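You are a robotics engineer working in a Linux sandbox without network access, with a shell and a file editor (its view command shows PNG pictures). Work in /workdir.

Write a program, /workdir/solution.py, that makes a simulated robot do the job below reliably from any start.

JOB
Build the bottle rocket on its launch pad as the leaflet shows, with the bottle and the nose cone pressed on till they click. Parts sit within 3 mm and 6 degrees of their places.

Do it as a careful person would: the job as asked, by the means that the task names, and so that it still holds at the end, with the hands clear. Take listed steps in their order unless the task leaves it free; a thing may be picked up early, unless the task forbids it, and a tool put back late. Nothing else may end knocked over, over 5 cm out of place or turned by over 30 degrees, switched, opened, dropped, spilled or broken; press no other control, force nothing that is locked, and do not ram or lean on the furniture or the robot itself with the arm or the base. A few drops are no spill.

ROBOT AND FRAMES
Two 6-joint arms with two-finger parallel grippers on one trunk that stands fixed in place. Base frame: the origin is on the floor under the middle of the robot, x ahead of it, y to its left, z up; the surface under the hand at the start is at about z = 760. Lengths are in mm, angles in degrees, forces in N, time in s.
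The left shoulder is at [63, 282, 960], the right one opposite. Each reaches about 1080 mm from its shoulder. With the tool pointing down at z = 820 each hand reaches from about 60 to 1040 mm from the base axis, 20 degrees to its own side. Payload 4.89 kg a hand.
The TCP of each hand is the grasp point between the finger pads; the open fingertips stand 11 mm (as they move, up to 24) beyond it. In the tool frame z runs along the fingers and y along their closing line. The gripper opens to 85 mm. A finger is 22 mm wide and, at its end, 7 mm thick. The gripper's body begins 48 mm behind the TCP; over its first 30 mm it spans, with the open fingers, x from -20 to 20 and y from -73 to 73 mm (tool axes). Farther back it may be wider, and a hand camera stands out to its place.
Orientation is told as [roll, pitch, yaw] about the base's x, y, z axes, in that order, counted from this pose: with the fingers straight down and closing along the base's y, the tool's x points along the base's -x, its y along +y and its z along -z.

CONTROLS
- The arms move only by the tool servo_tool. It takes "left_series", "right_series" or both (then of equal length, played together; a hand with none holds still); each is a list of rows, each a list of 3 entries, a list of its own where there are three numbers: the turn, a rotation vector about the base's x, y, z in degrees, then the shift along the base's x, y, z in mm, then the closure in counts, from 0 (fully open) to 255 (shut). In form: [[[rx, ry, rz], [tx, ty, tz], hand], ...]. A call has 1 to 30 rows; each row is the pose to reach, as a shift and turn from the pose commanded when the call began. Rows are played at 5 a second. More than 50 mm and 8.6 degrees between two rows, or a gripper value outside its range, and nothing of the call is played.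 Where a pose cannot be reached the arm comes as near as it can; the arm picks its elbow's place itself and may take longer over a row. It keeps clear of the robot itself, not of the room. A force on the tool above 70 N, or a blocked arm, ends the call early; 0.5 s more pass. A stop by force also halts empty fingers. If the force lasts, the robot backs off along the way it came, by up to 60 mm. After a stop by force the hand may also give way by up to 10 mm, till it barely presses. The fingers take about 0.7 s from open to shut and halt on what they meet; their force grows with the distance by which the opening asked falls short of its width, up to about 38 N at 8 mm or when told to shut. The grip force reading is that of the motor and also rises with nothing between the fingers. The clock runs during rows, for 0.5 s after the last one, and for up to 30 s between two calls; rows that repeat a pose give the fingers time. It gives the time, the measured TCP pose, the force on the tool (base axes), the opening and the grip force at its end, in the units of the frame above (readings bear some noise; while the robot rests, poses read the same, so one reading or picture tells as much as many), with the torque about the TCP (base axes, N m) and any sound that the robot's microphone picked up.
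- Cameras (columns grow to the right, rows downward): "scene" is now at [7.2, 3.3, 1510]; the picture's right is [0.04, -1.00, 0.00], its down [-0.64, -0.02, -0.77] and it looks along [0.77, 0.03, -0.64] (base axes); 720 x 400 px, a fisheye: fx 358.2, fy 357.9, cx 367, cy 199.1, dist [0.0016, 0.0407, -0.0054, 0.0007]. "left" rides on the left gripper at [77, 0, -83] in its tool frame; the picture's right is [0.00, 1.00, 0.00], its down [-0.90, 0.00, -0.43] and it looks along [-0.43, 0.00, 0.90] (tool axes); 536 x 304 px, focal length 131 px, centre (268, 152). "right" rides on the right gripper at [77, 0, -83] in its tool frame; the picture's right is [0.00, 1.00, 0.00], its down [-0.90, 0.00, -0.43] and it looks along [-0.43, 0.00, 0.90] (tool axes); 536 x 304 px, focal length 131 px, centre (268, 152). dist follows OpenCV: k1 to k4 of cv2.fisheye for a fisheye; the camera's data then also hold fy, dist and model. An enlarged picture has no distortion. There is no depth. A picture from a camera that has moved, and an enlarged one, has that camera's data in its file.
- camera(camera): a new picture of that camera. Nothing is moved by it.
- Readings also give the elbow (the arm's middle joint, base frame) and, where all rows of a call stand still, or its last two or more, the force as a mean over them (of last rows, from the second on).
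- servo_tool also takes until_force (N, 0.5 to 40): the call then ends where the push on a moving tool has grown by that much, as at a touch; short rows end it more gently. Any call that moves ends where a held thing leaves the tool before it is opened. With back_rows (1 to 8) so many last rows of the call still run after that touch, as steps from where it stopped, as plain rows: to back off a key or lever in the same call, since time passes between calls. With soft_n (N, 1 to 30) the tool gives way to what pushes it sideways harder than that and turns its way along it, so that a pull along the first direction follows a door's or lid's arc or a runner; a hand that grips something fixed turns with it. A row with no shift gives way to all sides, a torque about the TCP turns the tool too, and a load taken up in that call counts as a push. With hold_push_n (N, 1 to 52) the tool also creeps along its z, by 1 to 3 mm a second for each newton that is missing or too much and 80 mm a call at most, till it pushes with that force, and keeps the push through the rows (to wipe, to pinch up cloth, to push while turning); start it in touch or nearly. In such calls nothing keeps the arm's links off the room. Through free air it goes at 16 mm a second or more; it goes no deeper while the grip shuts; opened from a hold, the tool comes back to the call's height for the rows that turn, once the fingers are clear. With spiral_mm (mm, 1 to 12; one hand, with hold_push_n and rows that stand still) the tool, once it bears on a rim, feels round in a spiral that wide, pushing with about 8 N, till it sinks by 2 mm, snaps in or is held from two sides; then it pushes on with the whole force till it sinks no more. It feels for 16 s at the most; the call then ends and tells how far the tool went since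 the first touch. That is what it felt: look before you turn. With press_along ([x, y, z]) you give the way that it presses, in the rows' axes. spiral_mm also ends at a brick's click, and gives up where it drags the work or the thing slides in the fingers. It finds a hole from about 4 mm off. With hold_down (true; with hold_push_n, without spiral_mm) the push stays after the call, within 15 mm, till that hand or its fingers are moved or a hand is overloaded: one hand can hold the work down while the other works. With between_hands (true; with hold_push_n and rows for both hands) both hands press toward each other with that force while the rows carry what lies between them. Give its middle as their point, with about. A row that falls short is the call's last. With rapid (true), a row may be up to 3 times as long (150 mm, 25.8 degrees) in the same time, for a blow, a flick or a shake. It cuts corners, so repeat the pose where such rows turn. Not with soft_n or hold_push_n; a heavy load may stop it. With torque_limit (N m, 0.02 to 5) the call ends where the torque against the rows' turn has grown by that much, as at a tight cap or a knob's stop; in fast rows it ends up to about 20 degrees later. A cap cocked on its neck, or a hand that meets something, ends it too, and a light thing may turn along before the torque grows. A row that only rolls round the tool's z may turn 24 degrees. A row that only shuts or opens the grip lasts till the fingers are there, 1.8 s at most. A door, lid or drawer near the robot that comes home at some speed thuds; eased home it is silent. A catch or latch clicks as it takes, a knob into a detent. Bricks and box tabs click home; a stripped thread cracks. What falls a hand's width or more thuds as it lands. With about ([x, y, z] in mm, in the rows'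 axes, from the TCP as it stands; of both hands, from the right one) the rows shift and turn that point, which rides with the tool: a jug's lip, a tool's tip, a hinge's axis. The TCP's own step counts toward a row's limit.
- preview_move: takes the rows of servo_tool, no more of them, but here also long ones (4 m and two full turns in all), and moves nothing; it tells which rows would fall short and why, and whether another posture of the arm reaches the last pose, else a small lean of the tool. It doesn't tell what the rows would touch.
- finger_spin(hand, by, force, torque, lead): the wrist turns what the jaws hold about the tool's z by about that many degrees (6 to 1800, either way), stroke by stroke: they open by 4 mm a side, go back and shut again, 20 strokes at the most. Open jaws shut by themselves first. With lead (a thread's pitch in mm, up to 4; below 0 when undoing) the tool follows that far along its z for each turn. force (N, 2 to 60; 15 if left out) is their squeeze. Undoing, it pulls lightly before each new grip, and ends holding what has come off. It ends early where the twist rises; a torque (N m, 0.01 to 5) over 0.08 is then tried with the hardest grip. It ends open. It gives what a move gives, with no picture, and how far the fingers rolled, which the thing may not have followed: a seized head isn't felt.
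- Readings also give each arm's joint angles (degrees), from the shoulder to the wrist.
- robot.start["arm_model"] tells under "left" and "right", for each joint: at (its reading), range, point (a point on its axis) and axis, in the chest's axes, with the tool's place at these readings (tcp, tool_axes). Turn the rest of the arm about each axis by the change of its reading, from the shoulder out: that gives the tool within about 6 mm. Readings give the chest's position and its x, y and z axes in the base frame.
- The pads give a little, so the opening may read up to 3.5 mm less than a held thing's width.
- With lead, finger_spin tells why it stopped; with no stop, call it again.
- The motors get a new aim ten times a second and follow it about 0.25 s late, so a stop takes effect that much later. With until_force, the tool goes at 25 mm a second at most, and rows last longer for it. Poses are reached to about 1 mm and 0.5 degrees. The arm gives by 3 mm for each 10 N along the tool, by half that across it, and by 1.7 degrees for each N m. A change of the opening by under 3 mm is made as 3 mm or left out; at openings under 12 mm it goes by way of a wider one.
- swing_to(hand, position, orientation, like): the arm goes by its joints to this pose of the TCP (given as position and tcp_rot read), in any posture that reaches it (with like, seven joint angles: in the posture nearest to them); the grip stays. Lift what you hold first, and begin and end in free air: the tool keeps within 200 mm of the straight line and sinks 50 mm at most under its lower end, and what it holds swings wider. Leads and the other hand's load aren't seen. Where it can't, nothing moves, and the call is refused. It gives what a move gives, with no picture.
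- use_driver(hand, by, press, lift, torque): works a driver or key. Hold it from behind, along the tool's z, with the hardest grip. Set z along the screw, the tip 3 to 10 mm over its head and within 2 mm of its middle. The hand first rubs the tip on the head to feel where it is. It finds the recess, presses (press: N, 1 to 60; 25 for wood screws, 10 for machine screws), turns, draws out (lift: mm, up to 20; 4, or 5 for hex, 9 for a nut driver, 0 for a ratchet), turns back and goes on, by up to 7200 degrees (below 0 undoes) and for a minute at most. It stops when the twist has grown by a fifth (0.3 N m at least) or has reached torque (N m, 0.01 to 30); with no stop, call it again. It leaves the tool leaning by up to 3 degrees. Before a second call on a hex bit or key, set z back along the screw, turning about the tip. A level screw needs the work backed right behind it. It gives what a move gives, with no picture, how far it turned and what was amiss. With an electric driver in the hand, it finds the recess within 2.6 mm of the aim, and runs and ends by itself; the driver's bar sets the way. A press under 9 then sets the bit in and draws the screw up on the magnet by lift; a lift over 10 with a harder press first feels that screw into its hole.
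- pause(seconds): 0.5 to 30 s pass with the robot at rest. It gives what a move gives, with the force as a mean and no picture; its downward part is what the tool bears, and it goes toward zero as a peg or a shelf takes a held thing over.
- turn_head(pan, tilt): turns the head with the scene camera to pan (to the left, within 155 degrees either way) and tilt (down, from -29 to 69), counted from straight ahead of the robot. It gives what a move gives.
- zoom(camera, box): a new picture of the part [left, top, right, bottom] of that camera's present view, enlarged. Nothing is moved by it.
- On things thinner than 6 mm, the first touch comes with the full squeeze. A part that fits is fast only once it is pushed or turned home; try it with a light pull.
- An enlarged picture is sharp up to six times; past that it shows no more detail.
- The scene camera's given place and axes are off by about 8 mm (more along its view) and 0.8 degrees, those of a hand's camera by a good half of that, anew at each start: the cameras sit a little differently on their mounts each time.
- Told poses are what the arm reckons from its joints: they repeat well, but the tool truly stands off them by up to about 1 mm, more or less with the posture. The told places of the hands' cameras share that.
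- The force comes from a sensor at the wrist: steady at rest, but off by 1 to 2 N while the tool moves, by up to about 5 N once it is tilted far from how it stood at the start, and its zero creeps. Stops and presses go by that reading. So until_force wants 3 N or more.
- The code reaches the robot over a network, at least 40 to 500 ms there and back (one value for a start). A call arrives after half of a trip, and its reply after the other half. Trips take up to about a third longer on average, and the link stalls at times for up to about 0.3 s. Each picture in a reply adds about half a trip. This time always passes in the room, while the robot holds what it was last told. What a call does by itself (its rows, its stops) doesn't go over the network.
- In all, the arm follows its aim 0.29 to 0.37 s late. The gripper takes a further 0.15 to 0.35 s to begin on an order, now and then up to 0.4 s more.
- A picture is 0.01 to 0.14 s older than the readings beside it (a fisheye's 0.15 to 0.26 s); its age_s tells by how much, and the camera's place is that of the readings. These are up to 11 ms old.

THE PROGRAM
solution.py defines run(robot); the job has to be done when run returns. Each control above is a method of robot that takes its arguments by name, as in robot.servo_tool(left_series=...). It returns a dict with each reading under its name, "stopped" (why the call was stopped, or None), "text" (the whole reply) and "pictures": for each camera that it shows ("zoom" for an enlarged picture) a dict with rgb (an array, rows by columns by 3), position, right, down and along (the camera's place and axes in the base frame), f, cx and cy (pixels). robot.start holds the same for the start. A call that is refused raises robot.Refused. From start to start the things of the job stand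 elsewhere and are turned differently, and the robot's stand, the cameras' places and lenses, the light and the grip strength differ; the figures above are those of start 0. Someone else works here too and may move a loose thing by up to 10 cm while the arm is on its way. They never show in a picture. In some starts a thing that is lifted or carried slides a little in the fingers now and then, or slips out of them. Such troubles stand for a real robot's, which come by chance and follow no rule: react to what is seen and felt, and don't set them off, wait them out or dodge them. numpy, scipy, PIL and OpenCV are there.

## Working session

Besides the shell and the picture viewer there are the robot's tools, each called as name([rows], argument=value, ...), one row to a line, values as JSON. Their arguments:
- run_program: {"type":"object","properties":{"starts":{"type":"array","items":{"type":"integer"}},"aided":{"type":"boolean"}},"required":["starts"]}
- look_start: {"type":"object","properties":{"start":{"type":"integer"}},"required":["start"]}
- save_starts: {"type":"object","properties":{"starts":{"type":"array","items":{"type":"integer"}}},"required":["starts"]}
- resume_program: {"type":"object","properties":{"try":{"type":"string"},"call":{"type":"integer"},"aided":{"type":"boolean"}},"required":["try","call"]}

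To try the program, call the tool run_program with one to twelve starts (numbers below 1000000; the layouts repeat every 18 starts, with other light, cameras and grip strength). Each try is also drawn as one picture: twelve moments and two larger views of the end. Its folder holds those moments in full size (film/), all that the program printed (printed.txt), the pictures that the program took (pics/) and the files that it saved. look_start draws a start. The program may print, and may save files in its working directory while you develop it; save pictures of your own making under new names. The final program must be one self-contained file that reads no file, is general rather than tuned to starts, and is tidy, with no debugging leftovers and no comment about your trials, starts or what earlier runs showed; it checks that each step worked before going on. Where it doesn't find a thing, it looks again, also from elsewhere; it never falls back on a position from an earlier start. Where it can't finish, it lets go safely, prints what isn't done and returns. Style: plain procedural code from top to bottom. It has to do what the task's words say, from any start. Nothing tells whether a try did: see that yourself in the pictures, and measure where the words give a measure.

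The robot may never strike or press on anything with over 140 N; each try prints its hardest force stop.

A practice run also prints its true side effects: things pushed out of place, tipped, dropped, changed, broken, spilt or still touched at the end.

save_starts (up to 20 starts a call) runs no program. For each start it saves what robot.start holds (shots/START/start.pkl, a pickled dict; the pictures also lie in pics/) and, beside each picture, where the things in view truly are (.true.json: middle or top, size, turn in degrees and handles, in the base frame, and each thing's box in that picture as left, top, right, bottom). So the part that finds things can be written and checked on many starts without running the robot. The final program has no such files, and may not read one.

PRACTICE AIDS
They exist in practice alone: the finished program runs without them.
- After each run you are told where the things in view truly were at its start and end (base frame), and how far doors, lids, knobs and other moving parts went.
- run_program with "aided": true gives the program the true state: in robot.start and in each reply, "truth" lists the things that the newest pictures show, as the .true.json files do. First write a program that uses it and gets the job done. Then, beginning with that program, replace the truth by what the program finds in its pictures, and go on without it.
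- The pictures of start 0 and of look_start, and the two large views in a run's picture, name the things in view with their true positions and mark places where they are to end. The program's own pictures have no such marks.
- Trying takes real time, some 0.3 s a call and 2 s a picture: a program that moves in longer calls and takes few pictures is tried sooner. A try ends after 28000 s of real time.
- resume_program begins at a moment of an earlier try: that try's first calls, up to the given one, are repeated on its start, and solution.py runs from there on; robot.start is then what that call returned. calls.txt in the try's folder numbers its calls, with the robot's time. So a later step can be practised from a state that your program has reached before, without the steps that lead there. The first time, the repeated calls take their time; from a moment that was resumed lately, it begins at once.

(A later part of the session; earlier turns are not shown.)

View /tmp/m0.png

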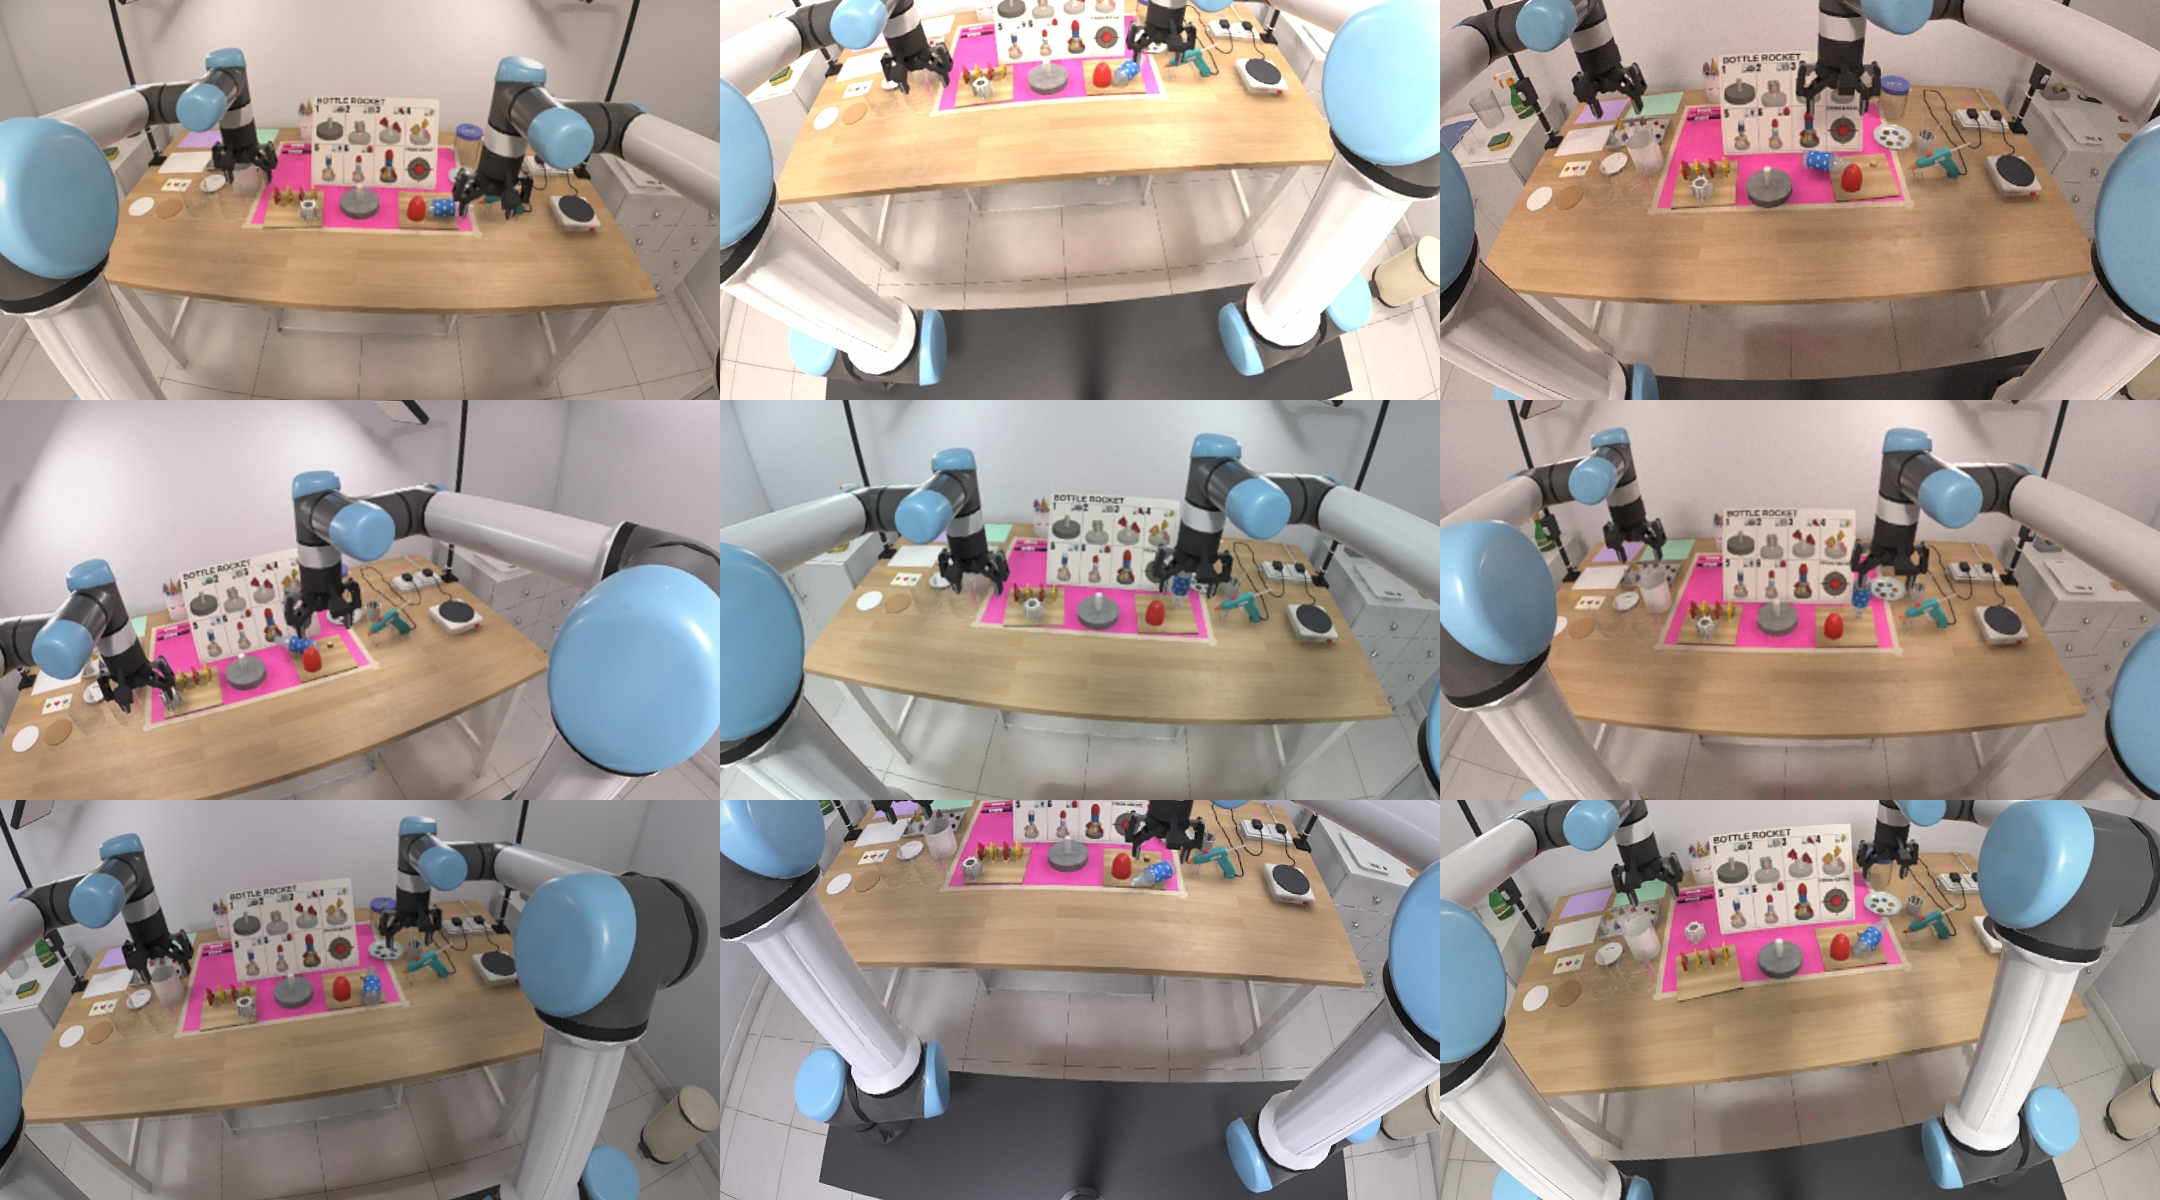

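```bash
cd /workdir; cat > solution.py <<'E'
import numpy as np
def run(robot):
    for box in ([305,90,445,195],[310,95,380,145],[375,95,445,145],[310,140,380,190],[375,140,445,190],[255,175,335,235],[325,175,395,230],[395,180,485,235]):
        r=robot.zoom(camera='scene',box=box)
        p=r['pictures']['zoom']
        print(r['text'], p['rgb'].shape, {k:v for k,v in p.items() if k!='rgb'})
    r=robot.zoom(camera='left',box=[200,140,300,220])
    p=r['pictures']['zoom']
    print(r['text'], p['rgb'].shape, {k:v for k,v in p.items() if k!='rgb'})
    r=robot.camera(camera='left')
    print(r)
E
```

```text
(no output)
```

run_program(starts=[0], aided=true)

```text
start 0: the program ran to its end; ended at 5 s after 10 calls; force stops 0; side effects: none; picture: runs/002_start0/film.png
truly, at the start (base frame, mm): launch pad middle [871.0, 57.0, 802.0], turned -82.0 degrees; fin collar middle [811.0, 206.0, 791.0], turned 140.0 degrees; rocket fin middle [881.0, 324.0, 800.0], turned 5.0 degrees; rocket fin middle [884.0, 284.0, 800.0], turned 5.0 degrees; rocket fin middle [888.0, 244.0, 800.0], turned 5.0 degrees; rocket fin middle [891.0, 204.0, 800.0], turned 5.0 degrees; rocket bottle middle [839.0, -219.0, 794.0], turned 4.0 degrees; nose cone middle [828.0, -117.0, 805.0], turned -90.0 degrees; short bottle sleeve middle [825.0, 455.0, 804.0], turned -90.0 degrees; rocket first parts board middle [845.0, 260.0, 770.0], turned -85.0 degrees; tall bottle sleeve middle [825.0, 585.0, 817.0], turned -90.0 degrees; plain bank tube middle [955.0, 460.0, 810.0], turned -90.0 degrees; glue gun switch middle [865.0, -366.0, 846.0], turned to -12.0 degrees (shut -12.0, open 12.0)
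truly, at the end (base frame, mm): launch pad middle [871.0, 57.0, 802.0], turned -82.0 degrees; fin collar middle [811.0, 206.0, 791.0], turned 140.0 degrees; rocket fin middle [881.0, 324.0, 800.0], turned 5.0 degrees; rocket fin middle [884.0, 284.0, 800.0], turned 5.0 degrees; rocket fin middle [888.0, 244.0, 800.0], turned 5.0 degrees; rocket fin middle [891.0, 204.0, 800.0], turned 5.0 degrees; rocket bottle middle [839.0, -219.0, 794.0], turned 4.0 degrees; nose cone middle [828.0, -117.0, 805.0], turned -90.0 degrees; short bottle sleeve middle [825.0, 455.0, 804.0], turned -90.0 degrees; rocket first parts board middle [845.0, 260.0, 770.0], turned -85.0 degrees; tall bottle sleeve middle [825.0, 585.0, 817.0], turned -90.0 degrees; plain bank tube middle [955.0, 460.0, 810.0], turned -90.0 degrees; glue gun switch middle [865.0, -366.0, 846.0], turned to -12.0 degrees (shut -12.0, open 12.0)
truly, parts that move: glue gun switch turns from -12 (shut) to 12 (open) degrees: -12 at the start, -12 to -12 on the way, -12 at the end
ket fin', 'centre': [891.0, 204.0, 800.0], 'size': [53.0, 10.0, 62.0], 'yaw': 5.0, 'tilt': 0, 'foot_top_z': [769.0, 831.0]}, {'name': 'rocket bottle', 'centre': [839.0, -219.0, 794.0], 'size': [52.0, 52.0, 147.0], 'yaw': 4.0, 'tilt': 92, 'foot_top_z': [757.0, 831.0]}, {'name': 'nose cone', 'centre': [828.0, -117.0, 805.0], 'size': [57.0, 57.0, 72.0], 'yaw': -90.0, 'tilt': 0, 'foot_top_z': [769.0, 841.0]}, {'name': 'short bottle sleeve', 'centre': [825.0, 455.0, 804.0], 'size': [92.0, 92.0, 88.0], 'yaw': -90.0, 'tilt': 0, 'foot_top_z': [760.0, 848.0]}, {'name': 'rocket first parts board', 'centre': [845.0, 260.0, 770.0], 'size': [180.0, 170.0, 20.0], 'yaw': -85.0, 'tilt': 0, 'foot_top_z': [760.0, 780.0]}, {'name': 'tall bottle sleeve',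 'centre': [825.0, 585.0, 817.0], 'size': [92.0, 92.0, 115.0], 'yaw': -90.0, 'tilt': 0, 'foot_top_z': [760.0, 875.0]}, {'name': 'plain bank tube', 'centre': [955.0, 460.0, 810.0], 'size': [92.0, 92.0, 100.0], 'yaw': -90.0, 'tilt': 0, 'foot_top_z': [760.0, 860.0]}, {'name': 'glue gun switch', 'centre': [865.0, -366.0, 846.0], 'moves': 'turns', 'axis': [-1.0, 0.0, 0.0], 'pivot': [865.0, -366.0, 846.0], 'now': -12.0, 'shut_open': [-12.0, 12.0]}], 'pictures': {'left': {'position': array([ 566.3,  296.5, 1113.5]), 'right': array([-3.e-04,  1.e+00, -2.e-04]), 'down': array([9.016e-01, 4.000e-04, 4.327e-01]), 'along': array([ 0.4327,  0.    , -0.9016]), 'f': 130.6, 'cx': 268.0, 'cy': 152.0, 'age_s': 0.038, 'rgb': array([[[204, 190, 173],
        [206, 190, 175],
        [199, 184, 169],
        ...,
        [208, 193, 177],
        [207, 193, 177],
        [207, 193, 178]],

       [[200, 185, 169],
        [199, 184, 169],
        [196, 181, 166],
        ...,
        [205, 191, 175],
        [206, 191, 176],
        [206, 192, 176]],

       [[198, 182, 168],
        [196, 181, 167],
        [196, 181, 166],
        ...,
        [208, 194, 179],
        [207, 192, 177],
        [207, 192, 178]],

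       ...,

       [[177, 166, 155],
        [179, 167, 157],
        [177, 166, 156],
        ...,
        [121, 114, 107],
        [133, 126, 119],
        [153, 146, 137]],

       [[177, 165, 155],
        [178, 166, 157],
        [179, 167, 158],
        ...,
        [157, 149, 141],
        [120, 111, 104],
        [139, 132, 124]],

       [[177, 166, 156],
        [178, 167, 157],
        [179, 168, 158],
        ...,
        [206, 195, 188],
        [155, 146, 139],
        [117, 110, 102]]], shape=(304, 536, 3), dtype=uint8)}}}
```

```bash
cd /workdir; ls -R runs/002_start0; cat runs/002_start0/calls.txt; cut -c1-400 runs/002_start0/printed.txt | head -30
```

```text
runs/002_start0:
calls.txt
film
film.png
pics
printed.txt
solution.py

runs/002_start0/film:
00_0s.png
01_0s.png
02_0s.png
03_5s.png
04_5s.png
05_5s.png
06_5s.png
07_5s.png
08_5s.png
09_5s.png
10_5s.png
11_5s.png

runs/002_start0/pics:
000_left.json
000_left.png
000_right.json
000_right.png
000_scene.json
000_scene.png
001_zoom.json
001_zoom.png
002_zoom.json
002_zoom.png
003_zoom.json
003_zoom.png
004_zoom.json
004_zoom.png
005_zoom.json
005_zoom.png
006_zoom.json
006_zoom.png
007_zoom.json
007_zoom.png
008_zoom.json
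008_zoom.png
009_zoom.json
009_zoom.png
010_left.json
010_left.png
1 0.2 s zoom
2 0.7 s zoom
3 1.2 s zoom
4 1.8 s zoom
5 2.3 s zoom
6 3.0 s zoom
7 3.6 s zoom
8 4.1 s zoom
9 4.6 s zoom
10 5.2 s camera
4.92 times; it has an f, cx and cy of its own (720, 720, 3) {'position': array([   7.2,    3.4, 1510. ]), 'right': array([ 0.0363, -0.9993,  0.    ]), 'down': array([-0.6393, -0.0232, -0.7686]), 'along': array([ 0.7681,  0.0279, -0.6397]), 'f': 1761.3, 'cx': 317.8, 'cy': 651.4, 'age_s': 0.176}
7.50 times; it has an f, cx and cy of its own (720, 720, 3) {'position': array([   7.2,    3.3, 1510. ]), 'right': array([ 0.0363, -0.9993,  0.    ]), 'down': array([-0.6393, -0.0232, -0.7686]), 'along': array([ 0.7681,  0.0279, -0.6397]), 'f': 2685.9, 'cx': 531.5, 'cy': 969.5, 'age_s': 0.207}
7.50 times; it has an f, cx and cy of its own (720, 720, 3) {'position': array([   7.2,    3.3, 1510. ]), 'right': array([ 0.0363, -0.9993,  0.    ]), 'down': array([-0.6393, -0.0232, -0.7686]), 'along': array([ 0.7681,  0.0279, -0.6397]), 'f': 2685.9, 'cx': 24.5, 'cy': 973.1, 'age_s': 0.204}
7.50 times; it has an f, cx and cy of its own (720, 720, 3) {'position': array([   7.2,    3.3, 1510. ]), 'right': array([ 0.0363, -0.9993,  0.    ]), 'down': array([-0.6393, -0.0232, -0.7686]), 'along': array([ 0.7681,  0.0279, -0.6397]), 'f': 2685.9, 'cx': 527.9, 'cy': 619.7, 'age_s': 0.202}
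7.50 times; it has an f, cx and cy of its own (720, 720, 3) {'position': array([   7.2,    3.3, 1510. ]), 'right': array([ 0.0363, -0.9993,  0.    ]), 'down': array([-0.6393, -0.0232, -0.7686]), 'along': array([ 0.7681,  0.0279, -0.6397]), 'f': 2685.9, 'cx': 29.9, 'cy': 621.5, 'age_s': 0.199}
7.50 times; it has an f, cx and cy of its own (720, 720, 3) {'position': array([   7.2,    3.3, 1510. ]), 'right': array([ 0.0363, -0.9993,  0.    ]), 'down': array([-0.6393, -0.0232, -0.7686]), 'along': array([ 0.7681,  0.0279, -0.6397]), 'f': 2685.9, 'cx': 915.5, 'cy': 313.7, 'age_s': 0.197}
7.50 times; it has an f, cx and cy of its own (720, 720, 3) {'position': array([   7.2,    3.3, 1510. ]), 'right': array([ 0.0363, -0.9993,  0.    ]), 'down': array([-0.6393, -0.0232, -0.7686]), 'along': array([ 0.7681,  0.0279, -0.6397]), 'f': 2685.9, 'cx': 412.7, 'cy': 334.1, 'age_s': 0.184}
7.50 times; it has an f, cx and cy of its own (720, 720, 3) {'position': array([   7.2,    3.3, 1510. ]), 'right': array([ 0.0363, -0.9993,  0.    ]), 'down': array([-0.6393, -0.0232, -0.7686]), 'along': array([ 0.7681,  0.0279, -0.6397]), 'f': 2685.9, 'cx': -205.3, 'cy': 293.9, 'age_s': 0.192}
3.80 times; it has an f, cx and cy of its own (304, 536, 3) {'position': array([ 566.3,  296.5, 1113.5]), 'right': array([-3.e-04,  1.e+00, -2.e-04]), 'down': array([9.016e-01, 4.000e-04, 4.327e-01]), 'along': array([ 0.4327,  0.    , -0.9016]), 'f': 496.4, 'cx': 336.4, 'cy': 45.6, 'age_s': 0.051}
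{'stopped': None, 'text': 'taken', 'taken': '', 'truth': [{'name': 'launch pad', 'centre': [871.0, 57.0, 802.0], 'size': [124.0, 124.0, 85.0], 'yaw': -82.0, 'tilt': 0, 'foot_top_z': [760.0, 845.0]}, {'name': 'fin collar', 'centre': [811.0, 206.0, 791.0], 'size': [59.0, 59.0, 45.0], 'yaw': 140.0, 'tilt': 0, 'foot_top_z': [769.0, 814.0]}, {'name': 'rocket fin', 'centre': [881.0, 324.0, 800.0], 'size
        [206, 190, 175],
        [199, 184, 169],
        ...,
        [208, 193, 177],
        [207, 193, 177],
        [207, 193, 178]],

       [[200, 185, 169],
        [199, 184, 169],
        [196, 181, 166],
        ...,
        [205, 191, 175],
        [206, 191, 176],
        [206, 192, 176]],

       [[198, 182, 168],
        [196, 181, 167],
        [196, 181, 166],
        ...,
        [208, 194, 179],
```

View /workdir/runs/002_start0/film.png

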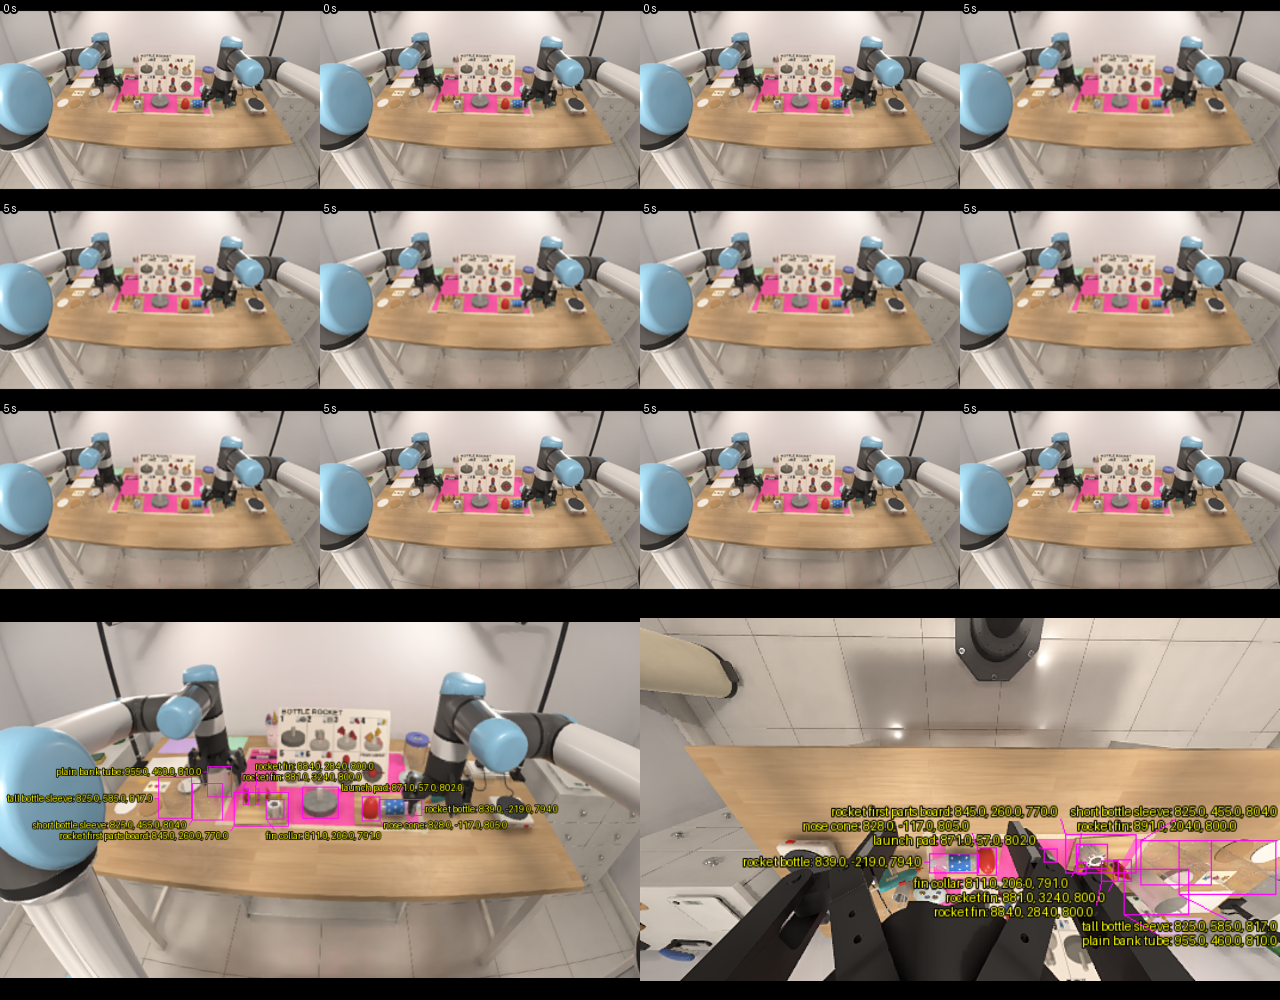

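View /workdir/runs/002_start0/pics/001_zoom.png

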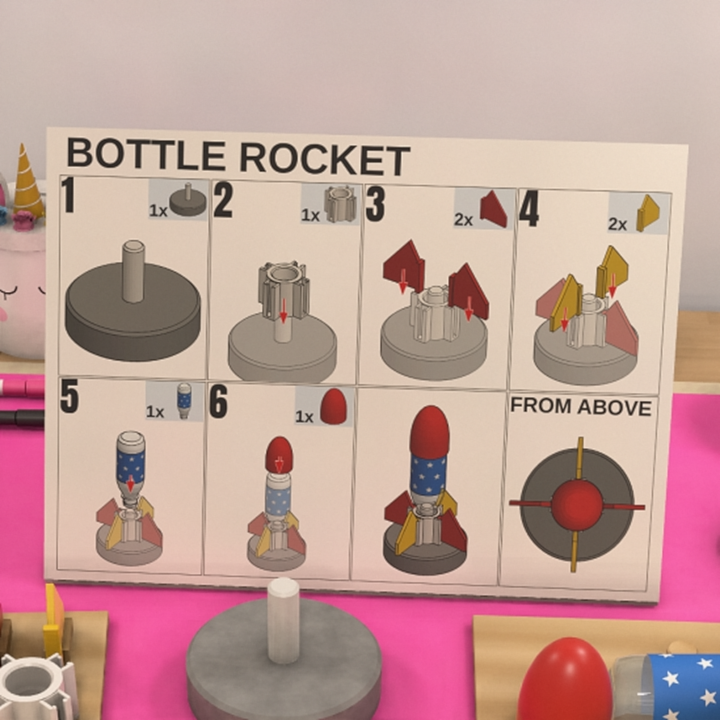

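```bash
cd /workdir; cat > mont.py <<'E'
import sys
from PIL import Image
def mont(out,files,cols,scale=1.0):
    ims=[Image.open(f).convert('RGB') for f in files]
    if scale!=1: ims=[i.resize((int(i.width*scale),int(i.height*scale)),Image.LANCZOS) for i in ims]
    w=max(i.width for i in ims);h=max(i.height for i in ims)
    W=Image.new('RGB',(w*cols,h*((len(ims)+cols-1)//cols)))
    for k,i in enumerate(ims): W.paste(i,((k%cols)*w,(k//cols)*h))
    W.save(out)
if __name__=='__main__':
    mont(sys.argv[1],sys.argv[4:],int(sys.argv[2]),float(sys.argv[3]))
E
P=runs/002_start0/pics; python3 mont.py /tmp/a.png 2 1 $P/00[2-5]_zoom.png;  python3 mont.py /tmp/b.png 2 1 $P/00[6-9]_zoom.png
```

```text
(no output)
```

View /tmp/a.png

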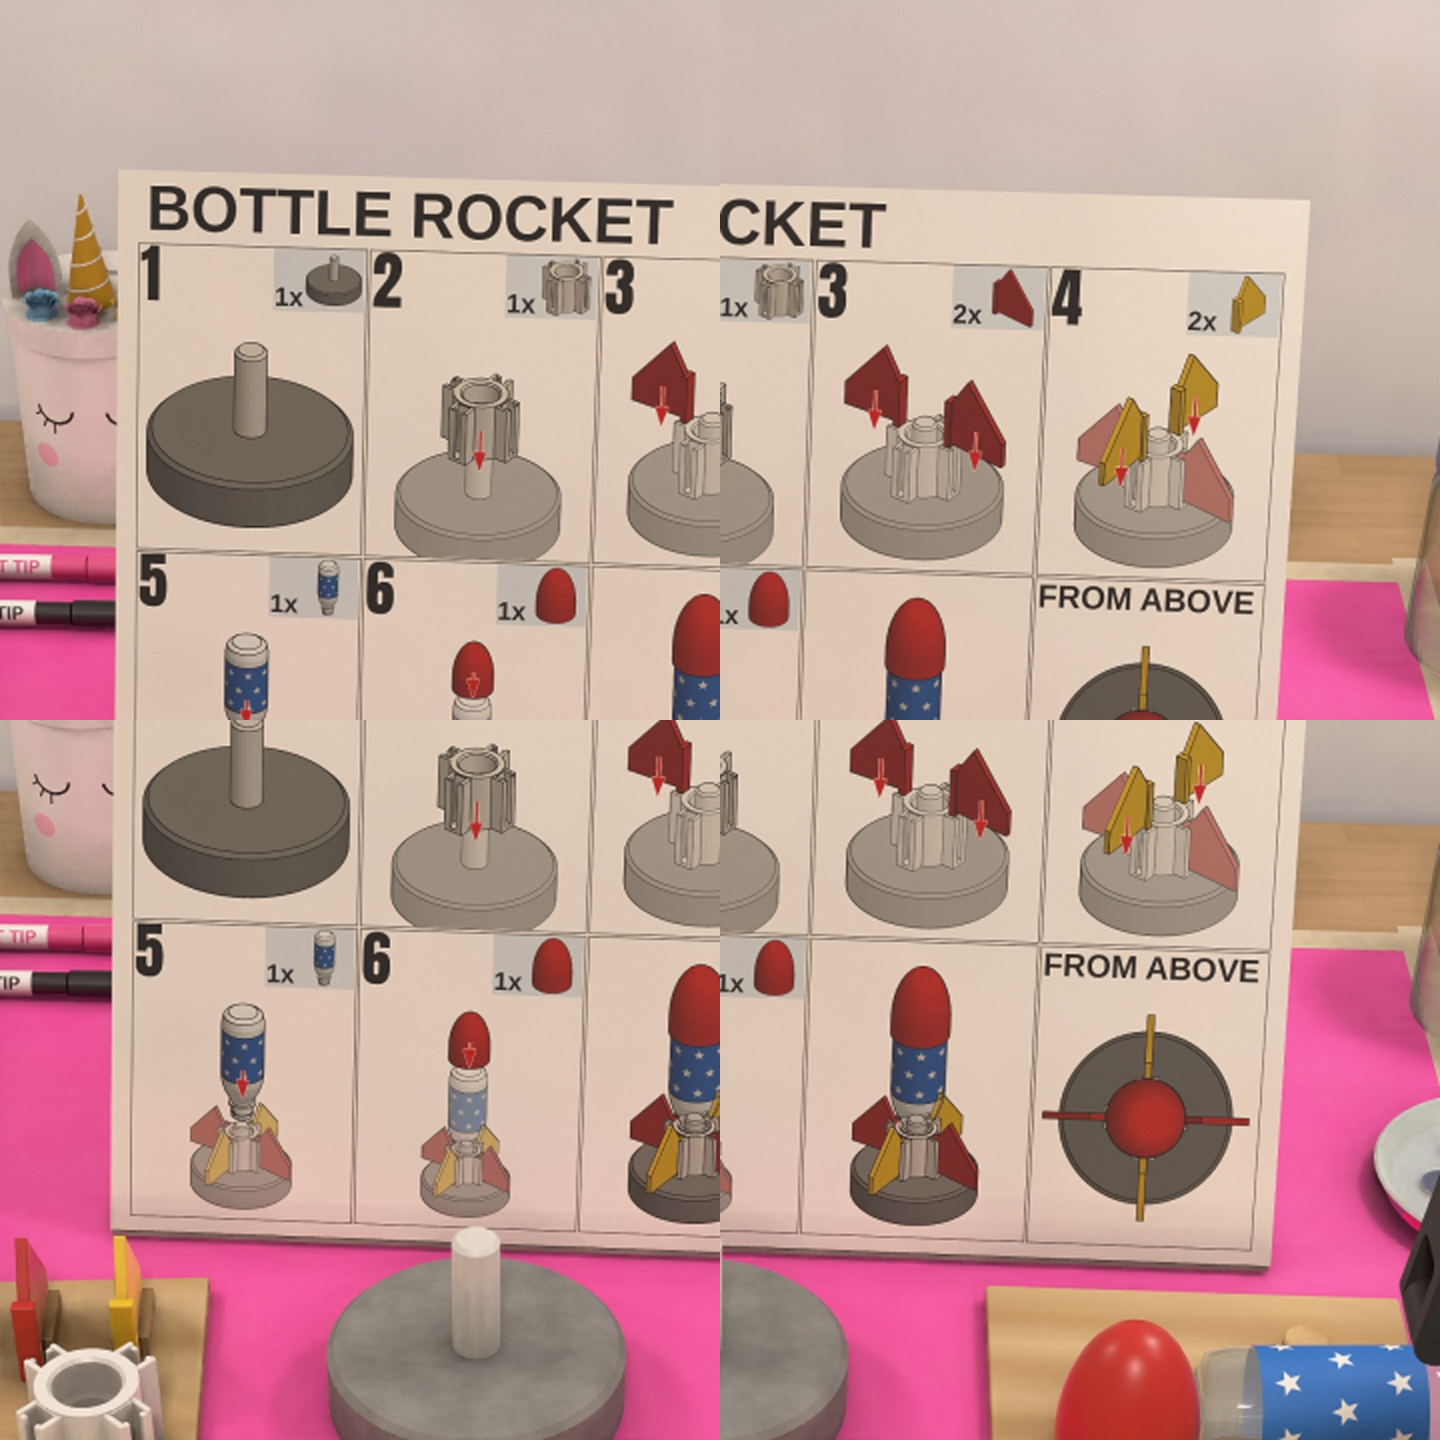

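View /tmp/b.png

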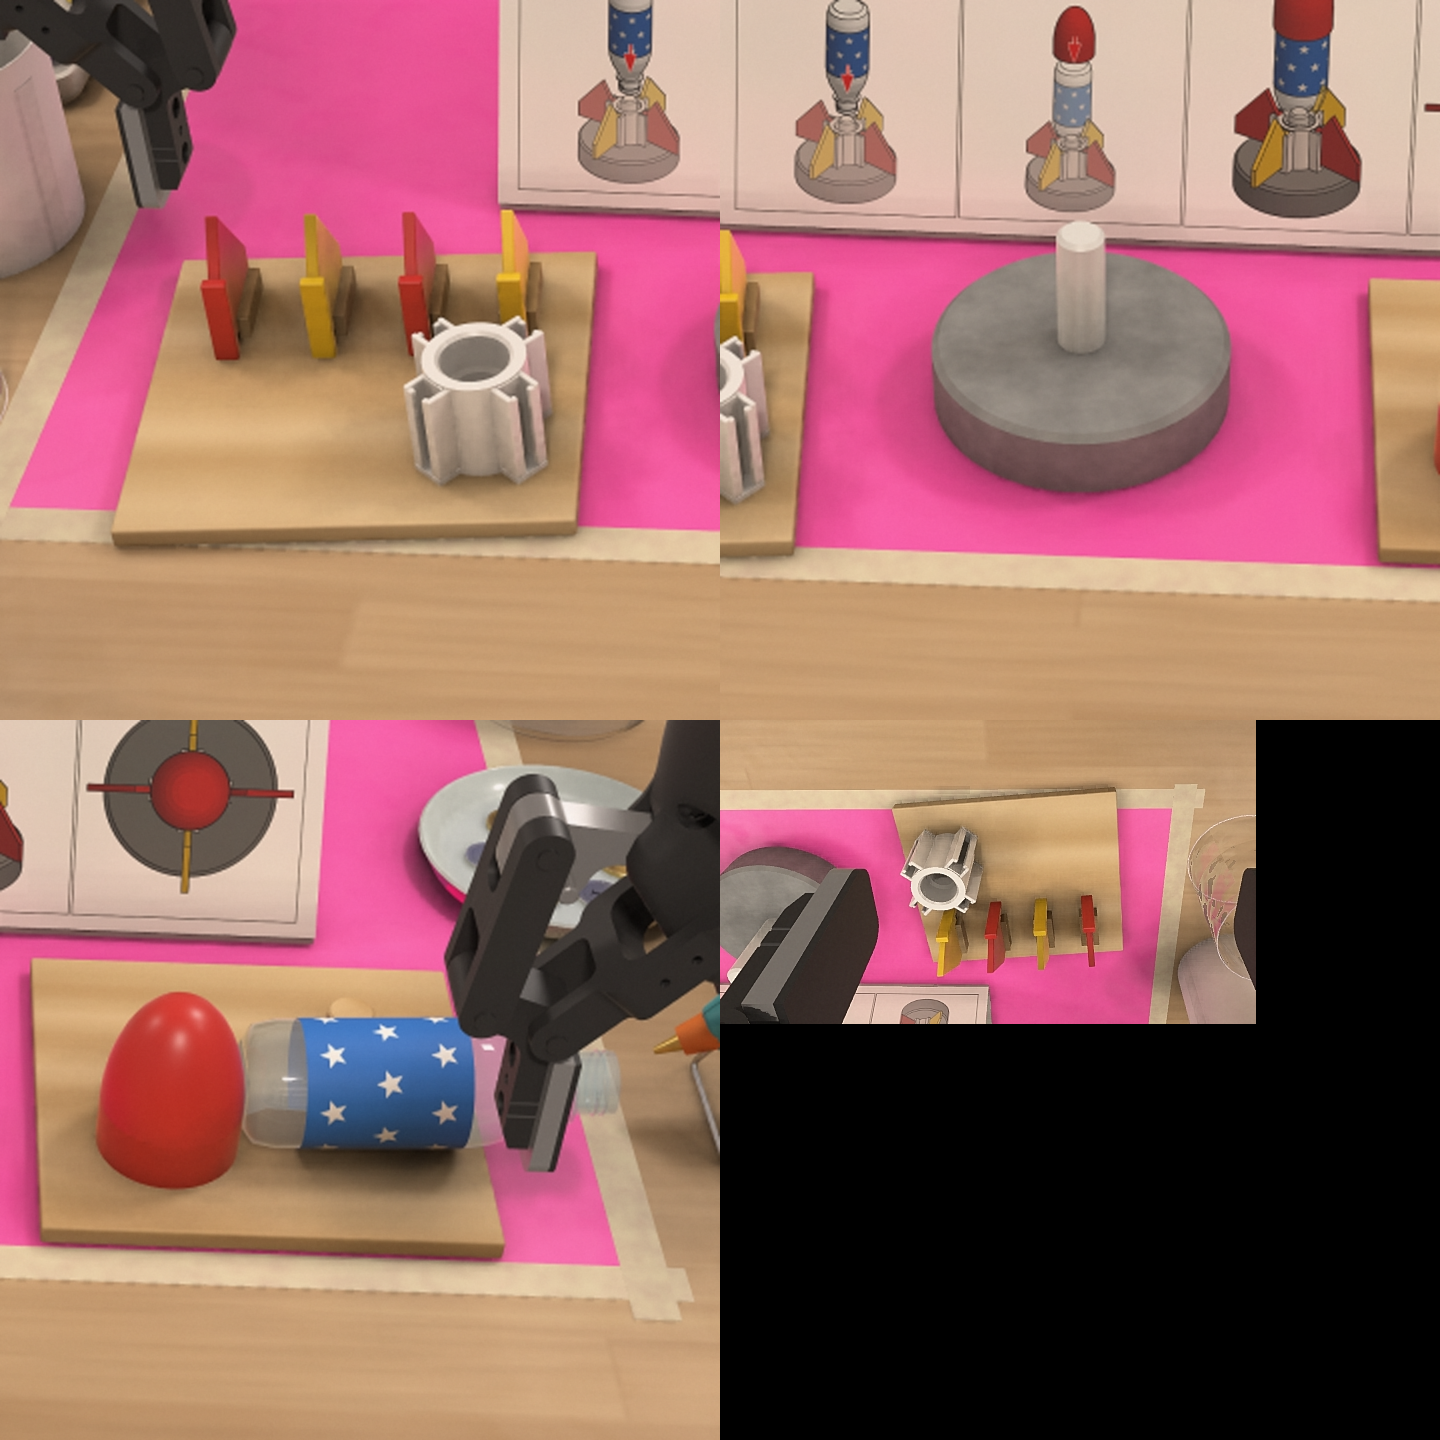

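```bash
cd /workdir; cat > lib0.py <<'E'
import numpy as np, pickle, time
from scipy.spatial.transform import Rotation as Rot
R0=np.diag([-1.,1,-1])
def ori(yaw=0,pitch=0,roll=0): return Rot.from_euler('xyz',[roll,pitch,yaw],degrees=True).as_matrix()@R0
S={}
LOG=[]
def note(r):
    if 'left_position' in r or 'right_position' in r:
        for k,v in r.items():
            if k not in('pictures',): S[k]=v
    return r
def pose(h):
    return np.array(S[h+'_position'],float), Rot.from_euler('xyz',S[h+'_tcp_rot'],degrees=True).as_matrix()@R0
GR={'left':0,'right':0}
def move(robot,h,p,R=None,grip=None,step=45,**kw):
    p0,Ra=pose(h)
    if R is None: R=Ra
    if grip is not None: GR[h]=grip
    rv=Rot.from_matrix(R@Ra.T).as_rotvec(degrees=True); d=np.array(p)-p0
    n=max(1,int(np.ceil(max(np.linalg.norm(d)/step,np.linalg.norm(rv)/8))))
    rows=[[(rv*(i+1)/n).tolist(),(d*(i+1)/n).tolist(),GR[h]] for i in range(n)]
    rows.append(rows[-1])
    r=note(robot.servo_tool(**{h+'_series':rows},**kw))
    return r
def project(pic,P):
    d=np.asarray(P,float)-pic['position']
    x,y,z=d@pic['right'],d@pic['down'],d@pic['along']
    if pic.get('model')=='fisheye':
        r=np.hypot(x,y); th=np.arctan2(r,z); k=pic['dist']
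        td=th*(1+k[0]*th**2+k[1]*th**4+k[2]*th**6+k[3]*th**8)
        return np.stack([pic['cx']+pic['f']*td*x/r,pic['cy']+pic['fy']*td*y/r],-1)
    return np.stack([pic['cx']+pic['f']*x/z,pic['cy']+pic['f']*y/z],-1)
def campic(h):
    p,R=pose(h)
    return dict(position=p+R@[77,0,-83],right=R@[0,1,0],down=R@[-.902,0,-.432],along=R@[-.432,0,.902],f=130.6,cx=268,cy=152)
def zoomat(robot,h,P,k=6,tag=''):
    u,v=project(campic(h),P); w,hh=268/k,152/k
    r=robot.zoom(camera=h,box=[float(u-w),float(v-hh),float(u+w),float(v+hh)])
    pic=r['pictures']['zoom']
    LOG.append(dict(tag=tag,hand=h,pose=pose(h),pic=pic,truth=r.get('truth')))
    return pic
def dump(): pickle.dump(LOG,open('log.pkl','wb'))
def thing(tr,name): return [t for t in tr if t['name']==name]
E
cat > body.py <<'E'
def run(robot):
    note(robot.start); tr=robot.start['truth']
    col=np.array(thing(tr,'fin collar')[0]['centre']); pad=np.array(thing(tr,'launch pad')[0]['centre'])
    fins=[np.array(t['centre']) for t in thing(tr,'rocket fin')]
    cone=np.array(thing(tr,'nose cone')[0]['centre']); bot=np.array(thing(tr,'rocket bottle')[0]['centre'])
    t=time.time()
    r=move(robot,'left',[col[0],col[1],960],ori(0))
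    print(time.time()-t,r['text'],list(r['pictures']),[k for k in r])
    r=move(robot,'left',[col[0]+40,col[1],885],ori(0,25))
    print(r['text'],r['pictures'].get('left',{}).get('position'),campic('left'))
    zoomat(robot,'left',col+[0,0,22],6,'collar')
    zoomat(robot,'left',col+[0,0,22],3,'collar')
    zoomat(robot,'left',fins[2],3,'fins')
    r=move(robot,'left',[col[0]+77,col[1],875],ori(0,0))
    zoomat(robot,'left',col+[0,0,22],3,'collar')
    zoomat(robot,'left',fins[3],3,'fins')
    r=move(robot,'left',[fins[3][0],fins[3][1],875],ori(0,0))
    r=move(robot,'left',[fins[3][0],fins[3][1],875],ori(90,0))
    zoomat(robot,'left',fins[3],3,'fins')
    r=move(robot,'left',[fins[3][0],fins[3][1]-50,875],ori(90,0))
    zoomat(robot,'left',fins[3],4,'fins')
    zoomat(robot,'left',pad,2,'pad')
    r=move(robot,'left',[pad[0]-30,pad[1],900],ori(0,0))
    zoomat(robot,'left',pad+[0,0,20],3,'pad')
    r=move(robot,'left',[700,300,1000],ori(0,0))
    r=move(robot,'right',[cone[0]-60,cone[1],900],ori(0,0))
    zoomat(robot,'right',cone,3,'cone')
    r=move(robot,'right',[bot[0]+20,bot[1],900],ori(0,0))
    zoomat(robot,'right',bot,2,'bot')
    dump()
E
cat lib0.py body.py > solution.py
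```

```text
(no output)
```

run_program(starts=[0], aided=true)

```text
start 0: the program crashed; ended at 19 s after 14 calls; force stops 0; side effects: none; picture: runs/003_start0/film.png
truly, at the start (base frame, mm): launch pad middle [871.0, 57.0, 802.0], turned -82.0 degrees; fin collar middle [811.0, 206.0, 791.0], turned 140.0 degrees; rocket fin middle [881.0, 324.0, 800.0], turned 5.0 degrees; rocket fin middle [884.0, 284.0, 800.0], turned 5.0 degrees; rocket fin middle [888.0, 244.0, 800.0], turned 5.0 degrees; rocket fin middle [891.0, 204.0, 800.0], turned 5.0 degrees; rocket bottle middle [839.0, -219.0, 794.0], turned 4.0 degrees; nose cone middle [828.0, -117.0, 805.0], turned -90.0 degrees; short bottle sleeve middle [825.0, 455.0, 804.0], turned -90.0 degrees; rocket first parts board middle [845.0, 260.0, 770.0], turned -85.0 degrees; tall bottle sleeve middle [825.0, 585.0, 817.0], turned -90.0 degrees; plain bank tube middle [955.0, 460.0, 810.0], turned -90.0 degrees; glue gun switch middle [865.0, -366.0, 846.0], turned to -12.0 degrees (shut -12.0, open 12.0)
truly, at the end (base frame, mm): launch pad middle [871.0, 57.0, 802.0], turned -82.0 degrees; fin collar middle [811.0, 206.0, 791.0], turned 140.0 degrees; rocket fin middle [881.0, 324.0, 800.0], turned 5.0 degrees; rocket fin middle [884.0, 284.0, 800.0], turned 5.0 degrees; rocket fin middle [888.0, 244.0, 800.0], turned 5.0 degrees; rocket fin middle [891.0, 204.0, 800.0], turned 5.0 degrees; rocket bottle middle [839.0, -219.0, 794.0], turned 4.0 degrees; nose cone middle [828.0, -117.0, 805.0], turned -90.0 degrees; rocket first parts board middle [845.0, 260.0, 770.0], turned -85.0 degrees; leaflet middle [1067.0, 17.0, 893.0], turned -91.0 degrees; short bottle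 sleeve middle [825.0, 455.0, 804.0], turned -90.0 degrees; plain bank tube middle [955.0, 460.0, 810.0], turned -90.0 degrees; rocket second parts board middle [860.0, -155.0, 772.0], turned -90.0 degrees; felt-tip marker middle [1174.0, 319.0, 767.0], turned -178.0 degrees; felt-tip marker middle [1219.0, 319.0, 767.0], turned -178.0 degrees; glue gun switch middle [865.0, -366.0, 846.0], turned to -12.0 degrees (shut -12.0, open 12.0)
truly, parts that move: glue gun switch turns from -12 (shut) to 12 (open) degrees: -12 at the start, -12 to -12 on the way, -12 at the end
.0, 960.0]
chest axes: [[1.0, 0.0, 0.0], [0.0, 1.0, 0.0], [0.0, 0.0, 1.0]]
head pan, tilt: [2.1, 39.8] [] ['stopped', 'text', 'time_s', 'left_position', 'left_tcp_rot', 'left_force', 'left_wrist_torque', 'left_grip_width', 'left_gripper_force', 'left_joint angles', 'left_elbow', 'right_position', 'right_tcp_rot', 'right_force', 'right_wrist_torque', 'right_grip_width', 'right_gripper_force', 'right_joint angles', 'right_elbow', "left joints allow a turn about the tool's z of", 'chest position', 'chest axes', 'head pan, tilt', 'truth', 'pictures']
time_s: 4.7
left_position: [843.2, 206.6, 896.0]
left_tcp_rot: [-0.1, 20.9, -0.1]
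left_force: [-0.9, -0.5, 0.7]
left_wrist_torque: [0.08, -0.12, -0.02]
left_grip_width: 85.2
left_gripper_force: 0.1
left_joint angles: [5.2, 73.7, 0.0, 4.8, 57.6, 88.1, 4.7]
left_elbow: [465.9, 376.1, 1079.0]
left hand out of reach, approached as far as the arm can: row 4 (row 4: joint 3 at its end (1 is at the shoulder); short by 14.0 mm and 4.0 degrees)
right_position: [520.1, -208.4, 1058.5]
right_tcp_rot: [0.0, 0.0, 0.0]
right_force: [0.1, 0.0, 0.6]
right_wrist_torque: [-0.01, 0.02, -0.01]
right_grip_width: 85.2
right_gripper_force: 0.0
right_joint angles: [9.4, 0.8, 0.0, 101.7, 102.5, 90.0, 9.4]
right_elbow: [63.9, -412.1, 1385.0]
left joints allow a turn about the tool's z of: [180.0, -170.0]
chest position: [-0.2, 0.0, 960.0]
chest axes: [[1.0, 0.0, 0.0001], [0.0, 1.0, 0.0], [-0.0001, 0.0, 1.0]]
head pan, tilt: [2.1, 39.8] None {'position': array([ 800.87578162,  206.81873225, 1001.00767922]), 'right': array([ 0.0011227 ,  0.99999804, -0.00163049]), 'down': array([ 9.96762815e-01, -9.85698062e-04,  8.17980428e-02]), 'along': array([ 0.08179628, -0.00171705, -0.99676197]), 'f': 130.6, 'cx': 268, 'cy': 152}
Traceback (most recent call last):
  File "solution.py", line 65, in run
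    zoomat(robot,'left',pad,2,'pad')
    ~~~~~~^^^^^^^^^^^^^^^^^^^^^^^^^^
  File "solution.py", line 38, in zoomat
    r=robot.zoom(camera=h,box=[float(u-w),float(v-hh),float(u+w),float(v+hh)])
Refused: -9.636191438538603 is not a number from 0 to 304
```

```bash
cd /workdir; D=$(ls -d runs/* | tail -1); ls $D $D/pics | grep -v json | tr '\n' ' '; cat $D/calls.txt
```

```text
runs/003_start0: calls.txt film film.png pics printed.txt solution.py  runs/003_start0/pics: 000_left.png 000_right.png 000_scene.png 003_zoom.png 005_zoom.png 006_zoom.png 008_zoom.png 009_zoom.png 013_zoom.png 016_zoom.png 1 2.8 s servo_tool
2 4.7 s servo_tool
3 5.1 s zoom
4 5.6 s zoom
5 6.1 s zoom
6 8.9 s servo_tool
7 9.2 s zoom
8 9.8 s zoom
9 11.3 s servo_tool
10 14.8 s servo_tool
11 15.2 s zoom
12 17.8 s servo_tool
13 18.1 s zoom
```

```bash
cd /workdir; python3 mont.py /tmp/a.png 2 1.6 runs/003_start0/pics/*zoom.png
```

```text
(no output)
```

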